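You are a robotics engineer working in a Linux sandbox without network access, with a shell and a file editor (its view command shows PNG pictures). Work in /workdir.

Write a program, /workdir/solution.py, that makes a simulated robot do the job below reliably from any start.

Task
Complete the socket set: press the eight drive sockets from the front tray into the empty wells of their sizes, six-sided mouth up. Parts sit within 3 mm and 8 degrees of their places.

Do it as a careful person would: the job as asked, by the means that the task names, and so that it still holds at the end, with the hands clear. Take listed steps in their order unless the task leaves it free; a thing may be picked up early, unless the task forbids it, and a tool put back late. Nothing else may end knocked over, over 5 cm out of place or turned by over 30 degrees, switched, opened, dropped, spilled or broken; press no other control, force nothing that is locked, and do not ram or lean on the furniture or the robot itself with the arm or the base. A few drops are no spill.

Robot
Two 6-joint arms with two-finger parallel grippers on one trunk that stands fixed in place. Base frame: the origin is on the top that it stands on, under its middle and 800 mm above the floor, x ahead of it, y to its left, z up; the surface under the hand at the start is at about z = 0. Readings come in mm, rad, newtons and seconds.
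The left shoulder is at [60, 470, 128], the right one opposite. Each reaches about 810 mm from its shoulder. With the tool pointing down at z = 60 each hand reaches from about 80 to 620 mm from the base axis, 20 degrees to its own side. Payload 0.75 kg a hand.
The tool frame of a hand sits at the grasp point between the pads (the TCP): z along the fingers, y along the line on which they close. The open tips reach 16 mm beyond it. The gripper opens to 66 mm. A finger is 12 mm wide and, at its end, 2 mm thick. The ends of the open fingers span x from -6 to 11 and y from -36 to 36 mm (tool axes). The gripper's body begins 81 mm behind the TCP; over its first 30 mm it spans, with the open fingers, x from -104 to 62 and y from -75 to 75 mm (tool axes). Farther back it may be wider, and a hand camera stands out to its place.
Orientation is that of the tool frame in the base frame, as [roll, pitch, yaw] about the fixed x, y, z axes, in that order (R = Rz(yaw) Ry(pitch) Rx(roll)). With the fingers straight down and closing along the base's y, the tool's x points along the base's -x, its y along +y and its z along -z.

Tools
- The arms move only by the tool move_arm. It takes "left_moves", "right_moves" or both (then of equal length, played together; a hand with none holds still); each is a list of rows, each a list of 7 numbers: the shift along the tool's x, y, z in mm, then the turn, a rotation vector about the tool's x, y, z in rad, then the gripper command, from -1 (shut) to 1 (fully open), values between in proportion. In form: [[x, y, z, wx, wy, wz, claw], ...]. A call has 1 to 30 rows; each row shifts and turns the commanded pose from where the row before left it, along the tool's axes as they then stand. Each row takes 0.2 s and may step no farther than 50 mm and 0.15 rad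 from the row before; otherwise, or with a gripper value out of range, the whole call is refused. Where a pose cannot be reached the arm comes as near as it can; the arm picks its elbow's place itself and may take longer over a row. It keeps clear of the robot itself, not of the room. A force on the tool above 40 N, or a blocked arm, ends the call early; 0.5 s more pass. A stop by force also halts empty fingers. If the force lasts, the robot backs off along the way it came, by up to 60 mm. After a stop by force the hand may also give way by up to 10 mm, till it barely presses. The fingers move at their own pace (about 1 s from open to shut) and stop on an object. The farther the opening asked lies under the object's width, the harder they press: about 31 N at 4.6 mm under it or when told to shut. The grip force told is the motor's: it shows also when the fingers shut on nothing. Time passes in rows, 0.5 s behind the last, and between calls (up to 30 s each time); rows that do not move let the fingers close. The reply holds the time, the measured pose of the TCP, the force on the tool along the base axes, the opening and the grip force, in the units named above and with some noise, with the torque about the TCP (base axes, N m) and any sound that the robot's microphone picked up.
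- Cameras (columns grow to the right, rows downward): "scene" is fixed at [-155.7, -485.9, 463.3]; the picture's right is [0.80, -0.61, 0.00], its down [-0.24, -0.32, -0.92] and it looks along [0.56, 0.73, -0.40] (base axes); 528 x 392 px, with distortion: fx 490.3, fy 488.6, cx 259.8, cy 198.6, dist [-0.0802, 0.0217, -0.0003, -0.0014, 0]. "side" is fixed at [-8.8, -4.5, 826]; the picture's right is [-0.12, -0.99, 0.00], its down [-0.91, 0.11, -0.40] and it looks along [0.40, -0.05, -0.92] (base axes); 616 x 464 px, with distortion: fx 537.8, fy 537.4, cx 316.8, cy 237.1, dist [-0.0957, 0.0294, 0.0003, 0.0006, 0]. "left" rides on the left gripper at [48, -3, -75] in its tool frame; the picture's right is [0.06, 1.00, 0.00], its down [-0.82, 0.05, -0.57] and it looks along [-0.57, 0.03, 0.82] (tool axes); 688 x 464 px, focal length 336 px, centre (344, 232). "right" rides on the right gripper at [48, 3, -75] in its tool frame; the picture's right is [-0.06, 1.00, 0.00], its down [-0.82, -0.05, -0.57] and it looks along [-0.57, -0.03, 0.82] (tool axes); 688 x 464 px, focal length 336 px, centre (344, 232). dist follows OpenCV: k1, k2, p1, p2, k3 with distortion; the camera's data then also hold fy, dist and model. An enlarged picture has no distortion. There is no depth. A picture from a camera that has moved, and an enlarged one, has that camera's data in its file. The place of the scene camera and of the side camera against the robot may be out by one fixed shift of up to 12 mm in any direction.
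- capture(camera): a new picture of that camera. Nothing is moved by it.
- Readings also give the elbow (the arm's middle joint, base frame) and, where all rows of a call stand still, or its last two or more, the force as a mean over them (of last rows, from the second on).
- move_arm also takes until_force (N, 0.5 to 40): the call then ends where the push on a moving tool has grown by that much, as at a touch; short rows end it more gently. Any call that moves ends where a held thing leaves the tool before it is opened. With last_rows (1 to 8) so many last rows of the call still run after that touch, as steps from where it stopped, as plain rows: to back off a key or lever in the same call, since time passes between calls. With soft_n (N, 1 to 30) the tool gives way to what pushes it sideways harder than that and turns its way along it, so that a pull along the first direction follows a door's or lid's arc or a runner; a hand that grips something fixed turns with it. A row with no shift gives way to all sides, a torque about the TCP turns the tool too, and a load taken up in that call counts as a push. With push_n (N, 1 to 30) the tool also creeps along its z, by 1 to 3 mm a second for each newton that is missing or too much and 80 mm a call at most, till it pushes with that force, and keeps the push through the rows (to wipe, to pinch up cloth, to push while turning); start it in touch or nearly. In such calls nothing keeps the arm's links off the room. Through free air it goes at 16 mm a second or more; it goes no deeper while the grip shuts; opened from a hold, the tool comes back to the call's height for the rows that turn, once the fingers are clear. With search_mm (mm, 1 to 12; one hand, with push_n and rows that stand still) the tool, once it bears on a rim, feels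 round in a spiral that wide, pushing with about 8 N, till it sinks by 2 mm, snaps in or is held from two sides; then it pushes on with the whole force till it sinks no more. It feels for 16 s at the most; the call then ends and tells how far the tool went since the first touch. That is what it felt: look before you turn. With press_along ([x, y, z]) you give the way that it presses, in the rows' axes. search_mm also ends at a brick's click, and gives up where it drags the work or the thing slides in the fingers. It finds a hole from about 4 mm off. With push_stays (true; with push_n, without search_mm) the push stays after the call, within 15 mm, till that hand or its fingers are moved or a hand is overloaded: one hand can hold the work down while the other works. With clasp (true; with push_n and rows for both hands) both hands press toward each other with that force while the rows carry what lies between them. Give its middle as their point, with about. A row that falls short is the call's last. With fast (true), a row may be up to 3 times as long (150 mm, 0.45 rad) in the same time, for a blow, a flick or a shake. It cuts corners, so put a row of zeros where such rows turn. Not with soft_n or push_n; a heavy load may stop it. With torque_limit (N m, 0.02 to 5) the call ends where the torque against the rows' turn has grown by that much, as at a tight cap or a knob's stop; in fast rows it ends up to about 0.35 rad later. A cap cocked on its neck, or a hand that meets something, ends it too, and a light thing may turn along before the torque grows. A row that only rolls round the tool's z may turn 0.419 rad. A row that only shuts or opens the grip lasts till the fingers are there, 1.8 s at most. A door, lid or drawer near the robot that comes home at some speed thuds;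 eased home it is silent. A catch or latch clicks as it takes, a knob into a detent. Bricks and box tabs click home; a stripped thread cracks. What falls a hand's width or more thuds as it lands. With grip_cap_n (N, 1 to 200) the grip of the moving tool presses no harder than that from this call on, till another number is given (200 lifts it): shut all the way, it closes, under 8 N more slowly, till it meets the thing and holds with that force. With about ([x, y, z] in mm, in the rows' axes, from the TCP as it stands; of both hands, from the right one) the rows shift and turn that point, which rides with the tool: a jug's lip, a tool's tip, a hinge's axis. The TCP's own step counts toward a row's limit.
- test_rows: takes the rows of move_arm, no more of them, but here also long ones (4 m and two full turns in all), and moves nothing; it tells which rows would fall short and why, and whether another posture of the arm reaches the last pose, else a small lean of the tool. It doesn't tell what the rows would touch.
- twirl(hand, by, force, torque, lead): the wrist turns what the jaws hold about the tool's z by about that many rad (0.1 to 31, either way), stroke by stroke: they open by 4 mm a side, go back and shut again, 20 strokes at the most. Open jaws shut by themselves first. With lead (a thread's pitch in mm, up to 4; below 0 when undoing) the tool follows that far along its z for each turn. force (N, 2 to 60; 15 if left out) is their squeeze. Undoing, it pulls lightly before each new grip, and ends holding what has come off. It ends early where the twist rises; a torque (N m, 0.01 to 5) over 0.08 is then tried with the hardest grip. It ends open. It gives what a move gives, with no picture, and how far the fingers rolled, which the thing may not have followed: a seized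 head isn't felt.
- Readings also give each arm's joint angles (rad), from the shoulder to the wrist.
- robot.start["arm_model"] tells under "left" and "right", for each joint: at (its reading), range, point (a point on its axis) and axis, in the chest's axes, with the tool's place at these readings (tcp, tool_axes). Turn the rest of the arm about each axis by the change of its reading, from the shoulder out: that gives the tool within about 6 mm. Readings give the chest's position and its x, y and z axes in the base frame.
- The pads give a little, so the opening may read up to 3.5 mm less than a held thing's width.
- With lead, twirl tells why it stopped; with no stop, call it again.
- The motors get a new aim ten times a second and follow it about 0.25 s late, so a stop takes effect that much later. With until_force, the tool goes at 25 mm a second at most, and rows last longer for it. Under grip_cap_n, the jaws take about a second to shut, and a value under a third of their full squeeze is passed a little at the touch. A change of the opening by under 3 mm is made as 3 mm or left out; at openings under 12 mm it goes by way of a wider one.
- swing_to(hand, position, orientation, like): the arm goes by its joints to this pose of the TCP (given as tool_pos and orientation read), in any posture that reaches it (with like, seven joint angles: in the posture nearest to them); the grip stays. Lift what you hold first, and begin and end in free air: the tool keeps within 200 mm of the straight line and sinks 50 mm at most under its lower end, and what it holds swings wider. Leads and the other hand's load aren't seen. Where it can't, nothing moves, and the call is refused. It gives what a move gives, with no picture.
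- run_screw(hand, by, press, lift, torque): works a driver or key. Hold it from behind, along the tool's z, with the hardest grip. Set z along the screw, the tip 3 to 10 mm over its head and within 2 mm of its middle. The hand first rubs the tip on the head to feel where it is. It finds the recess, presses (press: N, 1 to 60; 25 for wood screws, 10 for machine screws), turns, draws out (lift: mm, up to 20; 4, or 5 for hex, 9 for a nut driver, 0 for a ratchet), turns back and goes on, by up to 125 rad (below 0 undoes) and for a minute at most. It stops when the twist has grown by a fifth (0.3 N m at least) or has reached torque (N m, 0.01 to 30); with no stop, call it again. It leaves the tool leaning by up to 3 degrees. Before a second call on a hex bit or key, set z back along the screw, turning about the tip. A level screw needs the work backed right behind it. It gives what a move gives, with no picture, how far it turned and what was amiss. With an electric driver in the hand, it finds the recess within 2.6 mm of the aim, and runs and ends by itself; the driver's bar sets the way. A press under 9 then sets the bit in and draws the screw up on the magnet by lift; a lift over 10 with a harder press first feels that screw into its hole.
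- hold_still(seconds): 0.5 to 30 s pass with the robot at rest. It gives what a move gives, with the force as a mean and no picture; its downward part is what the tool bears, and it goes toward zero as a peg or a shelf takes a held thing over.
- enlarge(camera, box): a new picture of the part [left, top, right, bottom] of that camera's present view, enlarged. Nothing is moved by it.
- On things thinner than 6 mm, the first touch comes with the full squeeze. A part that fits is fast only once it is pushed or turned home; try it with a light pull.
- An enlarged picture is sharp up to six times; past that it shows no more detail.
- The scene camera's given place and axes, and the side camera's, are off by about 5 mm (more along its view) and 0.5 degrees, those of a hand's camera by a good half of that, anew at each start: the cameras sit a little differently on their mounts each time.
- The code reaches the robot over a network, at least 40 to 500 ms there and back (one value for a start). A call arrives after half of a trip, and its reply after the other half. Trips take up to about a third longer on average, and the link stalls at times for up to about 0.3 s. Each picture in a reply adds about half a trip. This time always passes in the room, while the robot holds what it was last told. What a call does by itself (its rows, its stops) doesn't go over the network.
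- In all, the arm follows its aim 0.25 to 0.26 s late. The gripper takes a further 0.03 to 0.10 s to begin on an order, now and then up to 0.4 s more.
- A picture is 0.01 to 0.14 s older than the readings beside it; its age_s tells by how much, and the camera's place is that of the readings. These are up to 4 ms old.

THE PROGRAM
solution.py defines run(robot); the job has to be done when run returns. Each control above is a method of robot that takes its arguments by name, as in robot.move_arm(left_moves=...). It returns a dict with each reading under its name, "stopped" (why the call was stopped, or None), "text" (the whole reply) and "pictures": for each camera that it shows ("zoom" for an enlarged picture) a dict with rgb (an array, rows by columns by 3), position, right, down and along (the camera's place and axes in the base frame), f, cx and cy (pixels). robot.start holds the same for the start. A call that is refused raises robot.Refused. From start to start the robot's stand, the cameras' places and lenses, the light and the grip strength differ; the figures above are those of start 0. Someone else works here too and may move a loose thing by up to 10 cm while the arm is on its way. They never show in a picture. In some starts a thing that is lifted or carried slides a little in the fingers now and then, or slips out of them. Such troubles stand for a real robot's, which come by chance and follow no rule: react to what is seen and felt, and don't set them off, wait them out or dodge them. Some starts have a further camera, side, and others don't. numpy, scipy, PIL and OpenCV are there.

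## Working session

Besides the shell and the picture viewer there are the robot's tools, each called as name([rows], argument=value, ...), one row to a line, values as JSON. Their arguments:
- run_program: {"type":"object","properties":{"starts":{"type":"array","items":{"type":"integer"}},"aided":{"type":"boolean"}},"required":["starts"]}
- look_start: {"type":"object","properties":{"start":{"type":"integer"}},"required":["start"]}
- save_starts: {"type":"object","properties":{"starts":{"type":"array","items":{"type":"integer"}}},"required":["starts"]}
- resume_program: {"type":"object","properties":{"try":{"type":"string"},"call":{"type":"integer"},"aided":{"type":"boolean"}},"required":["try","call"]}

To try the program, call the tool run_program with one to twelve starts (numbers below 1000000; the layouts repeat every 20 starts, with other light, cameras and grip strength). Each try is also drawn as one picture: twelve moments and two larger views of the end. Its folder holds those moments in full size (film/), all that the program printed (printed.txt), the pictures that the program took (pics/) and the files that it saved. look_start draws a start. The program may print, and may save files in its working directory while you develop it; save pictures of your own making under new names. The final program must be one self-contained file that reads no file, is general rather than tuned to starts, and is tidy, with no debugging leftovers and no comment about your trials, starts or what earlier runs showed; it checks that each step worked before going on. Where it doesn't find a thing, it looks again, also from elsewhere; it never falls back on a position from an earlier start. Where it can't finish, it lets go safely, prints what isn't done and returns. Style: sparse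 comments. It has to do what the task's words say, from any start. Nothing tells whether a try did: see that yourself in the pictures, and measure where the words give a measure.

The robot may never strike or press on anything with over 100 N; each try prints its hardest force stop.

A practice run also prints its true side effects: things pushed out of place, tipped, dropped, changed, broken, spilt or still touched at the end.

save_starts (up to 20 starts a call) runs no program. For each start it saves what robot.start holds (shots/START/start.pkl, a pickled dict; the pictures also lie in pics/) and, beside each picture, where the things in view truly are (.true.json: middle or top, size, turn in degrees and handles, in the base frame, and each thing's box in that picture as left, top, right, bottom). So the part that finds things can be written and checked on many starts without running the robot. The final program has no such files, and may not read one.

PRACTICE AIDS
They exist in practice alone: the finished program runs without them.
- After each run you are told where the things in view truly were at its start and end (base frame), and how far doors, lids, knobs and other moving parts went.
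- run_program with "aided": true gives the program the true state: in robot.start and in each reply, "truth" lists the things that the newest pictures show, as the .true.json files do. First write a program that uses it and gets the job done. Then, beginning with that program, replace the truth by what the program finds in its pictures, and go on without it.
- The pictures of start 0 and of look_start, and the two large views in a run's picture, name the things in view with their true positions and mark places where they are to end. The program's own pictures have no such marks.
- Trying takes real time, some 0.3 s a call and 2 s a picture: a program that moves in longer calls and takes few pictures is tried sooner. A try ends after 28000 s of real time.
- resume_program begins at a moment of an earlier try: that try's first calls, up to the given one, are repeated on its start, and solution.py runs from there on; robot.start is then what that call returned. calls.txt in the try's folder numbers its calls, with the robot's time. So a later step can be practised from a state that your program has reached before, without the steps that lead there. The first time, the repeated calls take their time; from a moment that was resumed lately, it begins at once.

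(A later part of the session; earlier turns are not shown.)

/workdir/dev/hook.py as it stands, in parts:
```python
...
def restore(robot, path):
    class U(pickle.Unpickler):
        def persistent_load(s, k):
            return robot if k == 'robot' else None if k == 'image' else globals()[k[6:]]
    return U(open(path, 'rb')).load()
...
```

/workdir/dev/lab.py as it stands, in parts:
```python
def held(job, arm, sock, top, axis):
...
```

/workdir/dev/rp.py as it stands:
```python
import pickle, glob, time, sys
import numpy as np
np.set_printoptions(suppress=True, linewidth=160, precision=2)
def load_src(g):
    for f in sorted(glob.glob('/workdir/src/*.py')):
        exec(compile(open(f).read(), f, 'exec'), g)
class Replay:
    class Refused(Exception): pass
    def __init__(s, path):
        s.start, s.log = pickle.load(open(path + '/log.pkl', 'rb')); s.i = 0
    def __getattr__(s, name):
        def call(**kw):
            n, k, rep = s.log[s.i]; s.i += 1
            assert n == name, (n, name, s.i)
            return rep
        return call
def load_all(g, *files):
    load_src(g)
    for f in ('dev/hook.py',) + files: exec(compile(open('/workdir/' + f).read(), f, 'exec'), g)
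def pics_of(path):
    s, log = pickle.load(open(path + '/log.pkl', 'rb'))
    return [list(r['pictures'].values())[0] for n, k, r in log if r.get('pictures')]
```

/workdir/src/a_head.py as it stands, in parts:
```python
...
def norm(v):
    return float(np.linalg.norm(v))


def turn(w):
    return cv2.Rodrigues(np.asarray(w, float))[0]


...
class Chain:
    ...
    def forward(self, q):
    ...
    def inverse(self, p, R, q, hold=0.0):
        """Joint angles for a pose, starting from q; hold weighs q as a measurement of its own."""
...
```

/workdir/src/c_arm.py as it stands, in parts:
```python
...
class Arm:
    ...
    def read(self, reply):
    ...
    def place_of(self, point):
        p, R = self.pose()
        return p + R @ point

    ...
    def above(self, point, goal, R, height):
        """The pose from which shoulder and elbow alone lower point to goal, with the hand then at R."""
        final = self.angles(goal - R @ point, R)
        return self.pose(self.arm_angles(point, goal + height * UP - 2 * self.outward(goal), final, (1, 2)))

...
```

resume_program(try="010_start0", call=73, aided=true)

```text
start 0: the program crashed; ended at 542 s after 271 calls; force stops 0; side effects: none; picture: runs/018_start0/film.png
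truly, at the start (base frame, mm): three-eighths drive socket middle [311.0, 108.0, 23.0], turned -90.0 degrees; three-eighths drive socket middle [310.0, -64.0, 23.0], turned -90.0 degrees; three-eighths drive socket middle [310.0, 22.0, 23.0], turned 83.0 degrees; three-eighths drive socket middle [329.0, 151.0, 21.0], turned 83.0 degrees; three-eighths drive socket middle [310.0, -150.0, 21.0], turned 78.0 degrees; three-eighths drive socket middle [328.0, -21.0, 21.0], turned 87.0 degrees; quarter drive socket middle [329.0, 65.0, 20.0], turned 80.0 degrees; quarter drive socket middle [320.0, -116.0, 20.0], turned -9.0 degrees; small ratchet reversing lever middle [401.0, 144.0, 36.0], turned to -24.0 degrees (shut -24.0, open 24.0); small ratchet release button middle [402.0, 163.0, 36.0], slid to -0.0 (shut 0.0, open 2.0); small ratchet middle [402.0, 102.0, 30.0], turned -90.0 degrees; quarter drive socket middle [342.0, -218.0, 26.0], turned 153.0 degrees; quarter drive socket middle [309.0, -218.0, 26.0], turned -12.0 degrees; quarter drive socket middle [294.0, -218.0, 26.0], turned 159.0 degrees; quarter drive socket middle [360.0, -218.0, 26.0], turned 87.0 degrees; quarter drive socket middle [324.0, 220.0, 26.0], turned 90.0 degrees
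truly, at the end (base frame, mm): three-eighths drive socket middle [311.0, 108.0, 23.0], turned -90.0 degrees; three-eighths drive socket middle [310.0, -64.0, 23.0], turned -90.0 degrees; three-eighths drive socket middle [310.0, 22.0, 23.0], turned 83.0 degrees; three-eighths drive socket middle [513.0, 175.0, 36.0], turned 119.0 degrees; three-eighths drive socket middle [310.0, -150.0, 21.0], turned 78.0 degrees; three-eighths drive socket middle [328.0, -21.0, 21.0], turned 87.0 degrees; quarter drive socket middle [329.0, 65.0, 20.0], turned 80.0 degrees; quarter drive socket middle [320.0, -116.0, 20.0], turned -9.0 degrees; large ratchet release button middle [471.0, 166.0, 36.0], slid to -0.0 (shut 0.0, open 2.0); three-eighths drive socket middle [512.0, 198.0, 25.0], turned -111.0 degrees; three-eighths drive socket middle [510.0, 151.0, 25.0], turned -99.0 degrees; large ratchet reversing lever middle [469.0, 142.0, 36.0], turned to -24.0 degrees (shut -24.0, open 24.0); three-eighths drive socket middle [508.0, 216.0, 25.0], turned -116.0 degrees; three-eighths drive socket middle [510.0, 125.0, 23.0], turned -61.0 degrees; three-eighths drive socket middle [468.0, 217.0, 25.0], turned 129.0 degrees; three-eighths drive socket middle [448.0, 218.0, 25.0], turned 164.0 degrees
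truly, parts that move: small ratchet reversing lever turns from -24 (shut) to 24 (open) degrees: -24 at the start, -24 to -24 on the way, -24 at the end; small ratchet release button slides from 0 (shut) to 2 (open) mm: -0 at the start, -0 to -0 on the way, -0 at the end; large ratchet release button slides from 0 (shut) to 2 (open) mm: -0 at the start, -0 to -0 on the way, -0 at the end; large ratchet reversing lever turns from -24 (shut) to 24 (open) degrees: -24 at the start, -24 to -24 on the way, -24 at the end
51.7 out -1.71 side 0.46 [ 6.  -4.5  0.9] [ -2. -14.   4.  -8.   3.   4.]
      z 50.4 out -0.93 side 0.47 [ 5.1 -3.6  2.1] [-2. -4. -2. -8.  6.  4.]
      z 48.5 out 1.50 side 0.66 [-4.9  2.3 -0.9] [-2.  2. -1. -8. -3.  3.]
      z 44.4 out 1.29 side 0.70 [-5.9  2.7 -0.6] [ -2.   7. -10.  -8.  -1.   3.]
      z 40.2 out 1.27 side 0.52 [-6.5  3.9 -0.9] [ 4.  4. -5. -4. -3.  1.]
      z 35.9 out 0.84 side 0.26 [-7.1  3.4 -0.8] [  3.   7. -13.  -4.   1.   1.]
      z 31.4 out 0.04 side 0.40 [-7.7  4.5 -1.5] [  4.   6. -12.  -4.   1.   1.]
      z 30.2 out -0.37 side 0.30 [-7.3  4.9 -2.7] [ 3.  4. -8. -4. -2.  1.]
      z 30.2 out -1.30 side -0.30 [-4.1  2.9 -0.7] [ 2.  8. -7. -4.  2.  1.]
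      z 26.8 out -0.14 side -0.28 [-1.7  2.3  0.3] [ 2.  4. -5. -4. -3.  1.]
      z 26.7 out -0.97 side -0.30 [-2.7  3.1 -0.2] [ 2.  8. -6. -4.  1.  1.]
      z 26.7 out -0.77 side -0.45 [-6.1  4.5  1.2] [ 2. 10. -4. -4. -2.  1.]
      z 26.6 out -1.56 side -0.47 [0.9 1.1 6.4] [ 2. 14. -4. -4.  2.  1.]
PECK [1. 0.] False at [ 2.1 -1.3 26.7] top 10.5 tilt [ 0.5 -0.3] calls 4 9 6 6.4
PECK [0. 1.] True at [ 0.9  0.7 20.1] top 10.5 tilt [-0.3  0.1] calls 3 8 6 0.3
PECK [-1.  0.] False at [-7.3  3.8 26.9] top 10.5 tilt [-0.5  0.9] calls 4 5 2 5.1
PECK [ 0. -1.] False at [-0.  -1.6 25.4] top 13.1 tilt [-5.5  0.1] calls 6 8 6 4.8
PECK [2. 0.] False at [ 3.4 -1.  31.5] top 12.8 tilt [ 0.4 -0.6] calls 7 10 2 5.3
PECK [0. 2.] False at [ 0.8  2.2 31.4] top 12.8 tilt [-0.9  0.9] calls 3 10 2 5.7
PECK [1. 1.] False at [ 2.3  0.  25.8] top 12.9 tilt [-0.  -0.3] calls 6 13 4 5.6
PECK [ 1. -1.] True at [ 1.   0.1 22. ] top 12.8 tilt [-1.2  0.5] calls 6 12 5 -1.3
PECK [-1.  1.] True at [ 0.8  0.6 21.4] top 12.8 tilt [-0.2 -0.4] calls 4 9 6 -0.7
Traceback (most recent call last):
  File "solution.py", line 1034, in run
    arm.travel(arm.above(foot, well.at(DECK) + off, R, 34))
    ~~~~~~~~~~^^^^^^^^^^^^^^^^^^^^^^^^^^^^^^^^^^^^^^^^^^^^^
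  File "solution.py", line 436, in travel
    self.play(aims, rest=1)
    ~~~~~~~~~^^^^^^^^^^^^^^
  File "solution.py", line 418, in play
    raise Trouble('a move was stopped: ' + self.reply['stopped'])
<run_path>.Trouble: a move was stopped: stopped in row 3 (left hand): the held thing left the tool; the commanded pose is now the measured one
```

```bash
cd /workdir && head -48 runs/018_start0/printed.txt | cut -c1-150
```

```text
PICK left pitch 0 [330.28 150.41  34.69] 19.732388689544262
fix [ 0.13  0.07  0.01 -0.    0.   -0.  ] [330.18 150.63  34.67]
      z 63.7 out -0.44 side 0.70 [-3.6  4.  -0.9] [  4.  12. -15.  -0.   3.   1.]
      z 56.0 out -0.42 side 0.80 [-2.9  5.3  0. ] [  3.   9. -13.   2.   3.  -2.]
      z 50.4 out -0.36 side -0.20 [-3.8  3.4 -1.5] [  3.  11. -11.  -3.   1.  -2.]
      z 43.8 out 0.07 side 0.35 [-3.1  3.7 -0.2] [  3.  14. -14.   1.   4.  -3.]
      z 36.7 out 0.40 side 0.24 [-2.9  3.7 -0.5] [  2.  14. -14.   3.   3.  -5.]
      z 33.7 out -0.59 side -0.55 [-2.8  4.2  0.7] [  1.  10. -12.  -1.   3.   0.]
closed 18.4 30.8 {'centre': [329.0, 150.0, 21.0], 'size': [21.0, 21.0, 27.0], 'yaw': 83.0, 'tilt': 0, 'foot_top_z': [8.0, 35.0]}
held top [2.9  0.42 7.95] axis [-0.5  0.2] e 0.029 cover 0.90 width 18.4 30.8
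held top [2.89 0.42 7.94] axis [-0.4  0.2] e 0.026 cover 0.83 width 18.4 30.9
{'centre': [328.0, 151.0, 71.0], 'size': [21.0, 21.0, 27.0], 'yaw': 83.0, 'tilt': 0, 'foot_top_z': [57.0, 84.0]}
held top [ 2.97  0.41 10.56] axis [-0.3  0. ] e 0.011 cover 0.70 width 18.4 31.3
      z 51.9 out 1.41 side 1.46 [-8.   5.4 -1.4] [ -4.  10. -20.  -3.   7.   2.]
      z 45.4 out 0.36 side 1.28 [-8.5  6.3 -1.7] [ -4.   5. -14.  -2.  -0.   0.]
shown 2 fix [ 0.07  0.02 -0.09 -0.   -0.    0.  ] {'centre': [510.0, 176.0, 59.0], 'size': [21.0, 21.0, 27.0], 'yaw': 100.0, 'tilt': 1, 'foot_top_z': 
      z 56.3 out 2.30 side -0.55 [-7.9  5.  -2.3] [-1.  4. -6. -6. -0.  4.]
      z 50.9 out 1.40 side -0.61 [-8.5  4.1 -2. ] [ -1.   8. -15.  -6.   2.   4.]
      z 45.9 out -0.22 side -0.38 [-8.2  5.1 -1.7] [ -1.   8. -15.  -6.   3.   3.]
      z 44.5 out -0.30 side -0.49 [-6.9  4.4 -1.7] [ -1.   8. -14.  -6.   3.   3.]
      z 39.5 out 0.21 side -0.35 [-6.9  5.1 -0.4] [-0.  2. -7. -6. -4.  3.]
      z 37.1 out -1.14 side -0.42 [-6.6  3.8 -0.5] [ -1.   7. -10.  -7.   3.   3.]
      z 33.4 out -0.57 side -0.31 [-5.4  4.1  0.8] [-0.  6. -7. -6.  0.  3.]
      z 29.9 out 1.01 side -0.30 [-6.5  4.5 -0.4] [-1.  4. -5. -6. -6.  3.]
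      z 26.5 out 0.69 side -0.48 [-8.3  5.3 -1.2] [ -1.   5. -10.  -6.  -3.   3.]
      z 26.3 out -0.95 side -0.21 [-9.4  6.2  2.1] [-0.  6. -6. -6. -4.  3.]
      z 23.2 out -0.78 side 0.55 [-8.5  5.6 -1.6] [ 1.  3. -4. -6. -4.  4.]
      z 22.7 out -0.75 side 0.55 [-6.7  4.3 -0.7] [ 1.  3. -3. -6. -5.  4.]
      z 22.3 out -1.31 side 0.53 [-5.5  3.7  0.5] [ 1.  4. -3. -6. -2.  4.]
PECK [0. 0.] True at [ 1.2 -0.  22.3] top 10.5 tilt [-0.6  0.7] calls 5 8 6 0.5
      z 21.5 out -0.11 side -0.17 [ 4.8 -3.1 -0.4] [  1. -10.  -1.  -6.   2.   3.]
      z 21.5 out 0.68 side -0.30 [ 7.8 -5.1 -1. ] [  1. -24.   5.  -8.  -2.   3.]
      z 27.0 out -0.39 side 0.54 [ 8.3 -6.  -0.8] [  1. -25.   4.  -5.   1.   4.]
      z 34.5 out -0.14 side -0.15 [ 9.2 -6.3 -0.5] [  1. -21.   3.  -7.   1.   4.]
      z 40.0 out 0.82 side 0.42 [ 8.6 -6.2  0.4] [  1. -21.   1.  -4.   0.   4.]
      z 40.6 out 2.99 side 0.12 [ 0.7 -0.5 -3. ] [  1. -26.   1.  -5. -10.   4.]
      z 43.9 out 0.21 side -0.33 [ 7.2 -4.5 -1.1] [  1. -24.   2.  -8.  -1.   4.]
      z 51.7 out -1.71 side 0.46 [ 6.  -4.5  0.9] [ -2. -14.   4.  -8.   3.   4.]
      z 50.4 out -0.93 side 0.47 [ 5.1 -3.6  2.1] [-2. -4. -2. -8.  6.  4.]
      z 48.5 out 1.50 side 0.66 [-4.9  2.3 -0.9] [-2.  2. -1. -8. -3.  3.]
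      z 44.4 out 1.29 side 0.70 [-5.9  2.7 -0.6] [ -2.   7. -10.  -8.  -1.   3.]
      z 40.2 out 1.27 side 0.52 [-6.5  3.9 -0.9] [ 4.  4. -5. -4. -3.  1.]
      z 35.9 out 0.84 side 0.26 [-7.1  3.4 -0.8] [  3.   7. -13.  -4.   1.   1.]
      z 31.4 out 0.04 side 0.40 [-7.7  4.5 -1.5] [  4.   6. -12.  -4.   1.   1.]
      z 30.2 out -0.37 side 0.30 [-7.3  4.9 -2.7] [ 3.  4. -8. -4. -2.  1.]
      z 30.2 out -1.30 side -0.30 [-4.1  2.9 -0.7] [ 2.  8. -7. -4.  2.  1.]
      z 26.8 out -0.14 side -0.28 [-1.7  2.3  0.3] [ 2.  4. -5. -4. -3.  1.]
      z 26.7 out -0.97 side -0.30 [-2.7  3.1 -0.2] [ 2.  8. -6. -4.  1.  1.]
```

```bash
cd /workdir && cat > dev/u12.py <<'EOF'
from rp import *
load_all(globals(), 'dev/lab.py')
import io, contextlib
M = np.array([[0.9979, 0.0019], [-0.0023, 0.9985], [-0.1803, 0.1194]])
job = restore(None, 'runs/012_start0/above.job'); arm = job.arms[0]
sock = min(job.map.marks, key=lambda m: norm(m.p[:2] - [329, 150]))
class One:
    def enlarge(s, **k): return s.rep
arm.robot = One()
for run in ('016_start0', '017_start0', '018_start0'):
    s, log = pickle.load(open('runs/%s/log.pkl' % run, 'rb'))
    top, axis = np.array([3, 0.4, 9.]), np.array([0, 0, 1.]); E = []; hist = []
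    for n, k, r in log:
        if n == 'move_arm': arm.read(r)
        if n == 'enlarge':
            arm.robot.rep = r
            with contextlib.redirect_stdout(io.StringIO()): h = held(job, arm, sock, top, axis)
            if not h: continue
            top, axis = h; c = arm.place_of(top + 13.5 * axis)
            t = [t for t in r['truth'] if t.get('size', [0])[0] == 21 and t['centre'][1] > 100][0]
            hist.append((round(arm.reply['clock']), round(top[2], 1)))
            if c[0] > 450: E.append(np.r_[np.r_[c[:2], 1] @ M, c[2]] - t['centre'])
    E = np.array(E); print(run, len(E), E.mean(0), E.std(0)); print([h for i, h in enumerate(hist) if i == 0 or i == len(hist) - 1 or abs(h[1] - hist[i-1][1]) > .5 or abs(h[1] - hist[i+1][1]) > .5])
EOF
python dev/u12.py
```

```text
016_start0 13 [ 0.79 -0.01 -0.69] [0.28 0.25 0.26]
[(208, np.float64(8.1)), (477, np.float64(8.0)), (532, np.float64(10.0)), (634, np.float64(10.0))]
017_start0 11 [0.62 0.06 2.49] [0.46 0.36 8.59]
[(764, np.float64(11.4)), (309, np.float64(11.2))]
018_start0 18 [ 0.7  -0.03 -0.72] [0.31 0.41 0.43]
[(205, np.float64(7.9)), (207, np.float64(7.9)), (210, np.float64(10.5)), (332, np.float64(10.4)), (355, np.float64(13.0)), (532, np.float64(12.7))]
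```

```bash
cd /workdir && cat > dev/u13.py <<'EOF'
from rp import *
load_all(globals())
job = restore(None, 'runs/010_start0/wells.job'); arm = job.arms[0]
s, log = pickle.load(open('runs/018_start0/log.pkl', 'rb'))
p, R = arm.chain.forward(arm.aim)[:2]; L, T = [], []
for n, k, r in log:
    if n == 'move_arm' and not r['stopped']:
        for row in k['left_moves']:
            p = p + R @ row[:3]; R = R @ turn(row[3:6])
        arm.read(r); t, S, pts, ax = arm.chain.forward(arm.q)
        if t[0] < 480: continue
        L.append(arm.chain.inverse(p, R, arm.q) - arm.q)
        T.append(-(np.cross(ax, t - pts) @ arm.force / 1e3 + ax @ np.array(r['left_moment'])))
L, T = np.array(L), np.array(T)
for j in range(6):
    c = np.polyfit(T[:, j], L[:, j], 1); print('j', j + 1, 'kp %.1f' % (1 / c[0]), 'zero %.1f' % (1e3 * c[1]), 'res %.1f mrad' % (1e3 * np.std(np.polyval(c, T[:, j]) - L[:, j])), 'corr %.2f' % np.corrcoef(T[:, j], L[:, j])[0, 1], 'tau range', np.percentile(T[:, j], [2, 98]))
print(arm.chain.range)
EOF
python dev/u13.py
```

```text
j 1 kp 532.4 zero -1.5 res 2.4 mrad corr 0.24 tau range [-0.7   0.62]
j 2 kp 750.2 zero -7.3 res 14.2 mrad corr 0.09 tau range [-1.6   2.42]
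j 3 kp 304.7 zero -1.5 res 5.5 mrad corr 0.72 tau range [-2.78  2.61]
j 4 kp 514.6 zero -6.0 res 2.2 mrad corr 0.11 tau range [-0.23  0.23]
j 5 kp -4555.3 zero 0.3 res 4.4 mrad corr -0.07 tau range [-2.06  2.31]
j 6 kp 307.0 zero 0.8 res 2.1 mrad corr 0.06 tau range [-0.07  0.08]
[[-3.05  3.05]
 [-1.82  1.22]
 [ 0.03  3.11]
 [-3.05  3.05]
 [-1.83  2.2 ]
 [-3.05  3.05]]
```

```bash
cd /workdir && ls && wc -l src/* dev/*.py && cat src/a_head.py src/b_vision.py
```

```text
__pycache__
dev
pics
runs
shots
solution.py
src
start0
v
  105 src/a_head.py
  203 src/b_vision.py
  238 src/c_arm.py
  168 src/d_map.py
  145 src/e_case.py
   47 src/f_job.py
   37 dev/base.py
   22 dev/exp1.py
    7 dev/exp2.py
   26 dev/exp3.py
   25 dev/exp4.py
   20 dev/exp5.py
   29 dev/exp6.py
   34 dev/exp7.py
   21 dev/fake.py
   37 dev/hook.py
   31 dev/kin.py
   75 dev/lab.py
   22 dev/rp.py
   10 dev/sheet.py
   10 dev/t1.py
   18 dev/t2.py
   66 dev/t3.py
   32 dev/t4.py
   35 dev/t5.py
   34 dev/t6.py
   12 dev/u1.py
   16 dev/u10.py
    8 dev/u11.py
   23 dev/u12.py
   17 dev/u13.py
   17 dev/u2.py
   24 dev/u3.py
   20 dev/u4.py
   11 dev/u5.py
   65 dev/u6.py
   12 dev/u7.py
   20 dev/u8.py
   17 dev/u9.py
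  151 dev/vis.py
 1910 total
"""Completes a socket set: each loose socket of the tray is pressed into the empty well of its size.

The bright rims of the sockets serve as landmarks. One adjustment over all hand-camera pictures gives
their places and each arm's errors; wells, grasps and the held socket are measured against that map.
Lengths are in mm, angles in rad.
"""
import copy

import cv2
import numpy as np
from scipy import sparse
from scipy.linalg import cho_factor, cho_solve
from scipy.ndimage import gaussian_filter1d, map_coordinates
from scipy.optimize import least_squares, linear_sum_assignment
from scipy.spatial.transform import Rotation

TOP = 38.0                      # the map's datum: level of the seated sockets' rims
DECK = TOP - 11.0               # level of the wells' mouths
FLOOR = TOP - 30.0              # level of the tray's floor
LENGTHS = (25.0, 27.0, 30.0)    # lengths in which such sockets are made
TIP = 16.0                      # fingertips beyond the TCP
OPEN = 66.0
UP = np.array([0.0, 0.0, 1.0])


class Trouble(Exception):
    pass


# ---------------------------------------------------------------- geometry

def unit(v):
    return v / np.linalg.norm(v, axis=-1, keepdims=True)


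def norm(v):
    return float(np.linalg.norm(v))


def turn(w):
    return cv2.Rodrigues(np.asarray(w, float))[0]


def turn_of(R):
    return Rotation.from_matrix(R).as_rotvec()


def turn_onto(a, b):
    w = np.cross(a, b)
    return turn(w * np.arctan2(norm(w), a @ b) / max(norm(w), 1e-12))


def plane_axes(n):
    a = unit(np.cross(n, [0.0, 1.0, 0.0] if abs(n[1]) < 0.9 else [1.0, 0.0, 0.0]))
    return a, np.cross(n, a)


def at_level(p, z):
    return np.array([p[0], p[1], z], float)


def attitude(yaw=0.0, pitch=0.0, roll=0.0):
    """Fingers down, the camera looking towards yaw; pitch swings the fingers that way, roll to the left of it."""
    return turn([0, 0, yaw]) @ turn([roll, 0, 0]) @ turn([0, -pitch, 0]) @ np.diag([-1.0, 1.0, -1.0])


class Chain:
    def __init__(self, model, chest):
        self.keep = [i for i, a in enumerate(model['axis']) if norm(a) > 0.5]
        self.at = np.array(model['at'])[self.keep]
        self.range = np.array(model['range'])[self.keep]
        self.points = np.array(model['point'])[self.keep] + chest
        self.axes = unit(np.array(model['axis'])[self.keep])
        self.tcp = np.array(model['tcp']) + chest
        self.tool = Rotation.from_matrix(np.array(model['tool_axes']).T).as_matrix()
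        self.span = norm(self.points[2] - self.points[1]) + norm(self.points[4] - self.points[2])
        self.wrist = self.tool.T @ (self.points[4] - self.tcp)

    def forward(self, q):
        R, t, points, axes = np.eye(3), np.zeros(3), [], []
        for p, a, d in zip(self.points, self.axes, q - self.at):
            points.append(R @ p + t)
            axes.append(R @ a)
            S = turn(a * d)
            R, t = R @ S, t + R @ (p - S @ p)
        return R @ self.tcp + t, R @ self.tool, np.array(points), np.array(axes)

    def inverse(self, p, R, q, hold=0.0):
        """Joint angles for a pose, starting from q; hold weighs q as a measurement of its own."""
        first, q = np.array(q, float), np.array(q, float)
        for _ in range(40):
            p0, R0, points, axes = self.forward(q)
            J = np.vstack([np.cross(axes, p0 - points).T, 200 * axes.T])
            e = np.r_[p - p0, 200 * turn_of(R @ R0.T)]
            d = np.linalg.solve(J.T @ J + (4 + hold ** 2) * np.eye(6), J.T @ e + hold ** 2 * (first - q))
            q += d * min(1.0, 0.3 / max(np.abs(d).max(), 1e-9))
            if np.abs(d).max() < 1e-6:
                break
        return q

    def stretch(self, p, R):
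        """Share of the full reach that a pose takes."""
        return norm(p + R @ self.wrist - self.points[1]) / self.span


# ---------------------------------------------------------------- pictures

class View:
    """A picture with the pose of its camera: place C, and axes R (right, down, along)."""

    def __init__(self, pic):
        self.rgb = pic['rgb']
        self.gray = self.rgb.astype(np.float32).mean(axis=2)
        self.f, self.c = pic['f'], np.array([pic['cx'], pic['cy']]) - 0.5
        self.C = np.array(pic['position'], float)
        self.R = Rotation.from_matrix(np.column_stack([pic['right'], pic['down'], pic['along']])).as_matrix()

    def posed(self, C, R):
        other = copy.copy(self)
        other.C, other.R = C, R
        return other

    def project(self, P):
        q = (P - self.C) @ self.R
        return q[..., :2] / np.maximum(q[..., 2:], 1e-3) * self.f + self.c

    def sample(self, P, image=None):
        uv = self.project(P)
        return map_coordinates(self.gray if image is None else image, [uv[..., 1], uv[..., 0]], order=1, cval=np.nan)

    def rays(self, P):
        return unit((P - self.C) @ self.R)

    def on_plane(self, rays, point, normal=UP):
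        d = rays @ self.R.T
        return self.C + d * (((point - self.C) @ normal) / (d @ normal))[..., None]

    def flatten(self, z, lo, hi, scale, image=None):
        """Picture of the level plane at z; its rows run along x, its columns along y."""
        n = np.ceil((np.asarray(hi) - lo) * scale).astype(int)
        K = np.array([[self.f, 0, self.c[0]], [0, self.f, self.c[1]], [0, 0, 1]])
        M = np.column_stack([[0, 1 / scale, 0], [1 / scale, 0, 0], at_level(lo, z) - self.C])
        return cv2.warpPerspective(self.gray if image is None else image, K @ self.R.T @ M, (n[1], n[0]),
                                   flags=cv2.INTER_LINEAR | cv2.WARP_INVERSE_MAP)


def fit_oval(ang, rad, ok):
    A = np.column_stack([np.ones_like(ang), np.cos(ang), np.sin(ang), np.cos(2 * ang), np.sin(2 * ang)])
    w = ok.astype(float)
    for soft in (1.0, 0.5, 0.3, 0.2, 0.15, 0.15):
        c = np.linalg.solve(A.T @ (A * w[:, None]) + np.diag([1e-9, 1e-3, 1e-3, 0.3, 0.3]), A.T @ (w * rad))
        res = rad - A @ c
        w = ok / (1 + (res / soft) ** 2) ** 2
    return c, res


def peaks(g, mask):
    """For each row: the place (to a fraction of a sample) and the height of its highest peak."""
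    g = np.where(mask & np.isfinite(g), g, -1e9)
    i = np.clip(g.argmax(axis=1), 1, g.shape[1] - 2)
    k = np.arange(len(g))
    a, b, c = g[k, i - 1], g[k, i], g[k, i + 1]
    good = (a > -1e8) & (c > -1e8) & (b >= a) & (b >= c)
    return i + np.where(good, 0.5 * (a - c) / np.minimum(a - 2 * b + c, -1e-9), 0), np.where(good, b, 0)


class Rim:
    """A socket's bright rim as traced in one picture."""

    def __init__(self, **fields):
        self.__dict__.update(fields)


def trace_rim(view, centre, radius, normal=UP, reach=1.6, n=48):
    a, b = plane_axes(normal)
    ang = np.arange(n) * 2 * np.pi / n
    dirs = np.cos(ang)[:, None] * a + np.sin(ang)[:, None] * b
    centre = np.array(centre, float)
    px = norm(centre - view.C) / view.f
    step, oval = 0.08, np.zeros(n)
    off = np.arange(-5.0, 3.5, step)
    for window in (reach, 0.9, 0.6):
        r = np.maximum((radius + oval)[:, None] + off, 0)
        profile = view.sample(centre + dirs[:, None] * r[..., None])
        g = gaussian_filter1d(profile, max(0.6 * px, 0.12) / step, axis=1, order=1) / step
        i, fall = peaks(-g, np.abs(off) <= window)
        out = off[0] + i * step
        top = np.nan_to_num(profile[np.arange(n), np.clip(i - 0.8 / step, 0, len(off) - 1).astype(int)])
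        ok = (fall > max(15, 0.3 * np.percentile(fall, 80))) & (top > 0.5 * np.percentile(top, 80))
        if ok.sum() < 0.35 * n:
            return None
        outer = radius + oval + out
        c, res = fit_oval(ang, outer, ok)
        origin, centre = centre, centre + c[1] * a + c[2] * b
        radius, oval = c[0], c[3] * np.cos(2 * ang) + c[4] * np.sin(2 * ang)
        if not 4 < radius < 19:
            return None
    tol = max(0.12, 0.45 * px)
    ok &= np.abs(res) < tol
    j, rise = peaks(g, (off < out[:, None] - 0.7) & (off > out[:, None] - 3.6))
    width = (i - j) * step
    both = ok & (rise > 0.35 * fall)
    if both.sum() < 0.2 * n:
        return None
    wall = np.median(width[both])
    both &= np.abs(width - wall) < 2 * tol
    line = origin + dirs * (outer - np.where(both, width, wall) / 2)[:, None]
    return Rim(centre=centre, outer=radius, mid=radius - wall / 2, wall=wall, cover=ok.mean(), both=both.mean(),
               oval=np.hypot(c[3], c[4]) / radius, bright=np.median(top[ok]), rays=view.rays(line[ok]))


def ring_kernel(r):
    k = int(r + 3)
    y, x = np.mgrid[-k:k + 1, -k:k + 1]
    kernel = np.clip(1.2 - np.abs(np.hypot(x, y) - r), 0, 1).astype(np.float32)
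    return kernel / kernel.sum()


def find_rims(view, z, reach=290.0, box=None, scale=1.6):
    """All level rims near height z, within reach of the camera (and inside box)."""
    h, w = view.gray.shape
    grid = np.array([[u, v] for u in np.linspace(0, w, 13) for v in np.linspace(0, h, 13)])
    d = unit(np.column_stack([(grid - view.c) / view.f, np.ones(len(grid))])) @ view.R.T
    P = view.C + d * np.minimum((view.C[2] - z) / np.maximum(-d[:, 2], 1e-3), reach)[:, None]
    lo, hi = P[:, :2].min(0), P[:, :2].max(0)
    if box is not None:
        lo, hi = np.maximum(lo, box[0]), np.minimum(hi, box[1])
    if (hi - lo).min() < 12:
        return []
    blur = max(0.3, 0.3 * view.f / (view.C[2] - z) / scale)
    flat = view.flatten(z, lo, hi, scale, cv2.GaussianBlur(view.gray, (0, 0), blur))
    ridge = cv2.morphologyEx(flat, cv2.MORPH_TOPHAT, cv2.getStructuringElement(cv2.MORPH_ELLIPSE, (9, 9)))
    ridge = np.clip((ridge - 12) / 45, 0, 1)
    radii = np.arange(4.2, 18.5, 0.6)
    cover = np.array([cv2.filter2D(ridge, -1, ring_kernel(r * scale), borderType=cv2.BORDER_CONSTANT) for r in radii])
    score = cover[:-4] - 0.7 * cover[4:]
    best, which = score.max(0), score.argmax(0)
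    ii, jj = np.nonzero((best == cv2.dilate(best, np.ones((7, 7)))) & (best > 0.33))
    found = []
    for k in np.argsort(-best[ii, jj])[:120]:
        i, j = ii[k], jj[k]
        c, r = at_level(lo + np.array([i, j]) / scale, z), radii[which[i, j]] + 0.9
        if norm(c - view.C) > reach or any(norm(c - o.centre) + r < o.outer + 2 for o in found):
            continue
        rim = trace_rim(view, c, r)
        if rim and rim.cover > 0.6 and rim.both > 0.3 and rim.oval < 0.12 and rim.bright > 110 and rim.outer > 4.7:
            found.append(rim)
    rims = []
    for rim in sorted(found, key=lambda o: -o.outer * o.cover ** 2):
        if all(norm(rim.centre - o.centre) > 0.8 * (o.outer + rim.outer) for o in rims):
            rims.append(rim)
    return rims


def circle_pose(view, rim, mid, centre, normal):
    """Middle and normal of the circle of radius mid that a traced rim shows, and the misfit in mm."""
    a, b = plane_axes(normal)

    def misfit(x):
        P = view.on_plane(rim.rays, x[:3], unit(normal + x[3] * a + x[4] * b))
        return np.r_[(np.linalg.norm(P - x[:3], axis=1) - mid) * norm(centre - view.C) / norm(x[:3] - view.C), 0.05 * x[3:]]

    fit = least_squares(misfit, np.r_[centre, 0, 0], loss='soft_l1', f_scale=0.04, x_scale=[1, 1, 1, 0.1, 0.1])
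    return fit.x[:3], unit(normal + fit.x[3] * a + fit.x[4] * b), float(np.median(np.abs(fit.fun)))


# Outline of an open finger in the tool frame, for y > 0: upper edge, end, lower edge.
FINGER_EDGES = [((9.0, 33.0, 16.0), (14.0, 40.0, -5.3)), ((9.0, 33.0, 16.0), (-1.15, 33.0, 16.1)),
                ((-1.15, 33.0, 16.1), (-5.8, 33.0, -11.7))]


def camera_on_fingers(views, place, axes):
    """The camera's true place in the tool frame, from the dark outline of the open fingers."""
    still = views[0]
    image = cv2.GaussianBlur(np.log(np.percentile([v.gray for v in views], 75, axis=0) + 8), (0, 0), 0.7)

    def project(P, c):
        q = (P - c) @ axes
        return q[..., :2] / q[..., 2:] * still.f + still.c

    points, normals = [], []
    for side in (-1, 1):
        inside = project(np.array([4.0, 33.0 * side, 8.0]), place)
        for (a, b), (t0, t1) in zip(np.array(FINGER_EDGES) * [1, side, 1], ((0.15, 0.6), (0.2, 0.8), (0.1, 0.7))):
            u, v = project(np.array([a, b]), place)
            n = unit(np.array([u[1] - v[1], v[0] - u[0]]))
            points += [a + t * (b - a) for t in np.linspace(t0, t1, 10)]
            normals += [n * np.sign(n @ (u - inside))] * 10
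    points, normals = np.array(points), np.array(normals)

    def value(uv):
        return map_coordinates(image, [uv[..., 1], uv[..., 0]], order=1, mode='nearest')

    steps = np.arange(-12, 12.1, 0.75)
    shifts = np.array([[x, y, z] for x in steps for y in steps[6:-6] for z in steps])
    uv = project(points, (place + shifts)[:, None])
    best = place + shifts[np.minimum(value(uv + 3 * normals) - value(uv - 3 * normals), 0.8).sum(1).argmax()]
    off = np.arange(-6, 6.1, 0.25)
    for _ in range(4):
        uv = project(points, best)
        i, rise = peaks(np.gradient(np.exp(value(uv[:, None] + normals[:, None] * off[:, None])), axis=1), True)
        miss = off[0] + 0.25 * i
        J = np.column_stack([((project(points, best + 0.1 * e) - uv) * normals).sum(1) / 0.1 for e in np.eye(3)])
        w = (rise > 0) / (1 + (miss / 1.5) ** 2)
        best = best + np.linalg.solve(J.T @ (J * w[:, None]) + 1e-3 * np.eye(3), J.T @ (w * miss))
    return best if np.median(np.abs(miss)) < 1.0 else None
```

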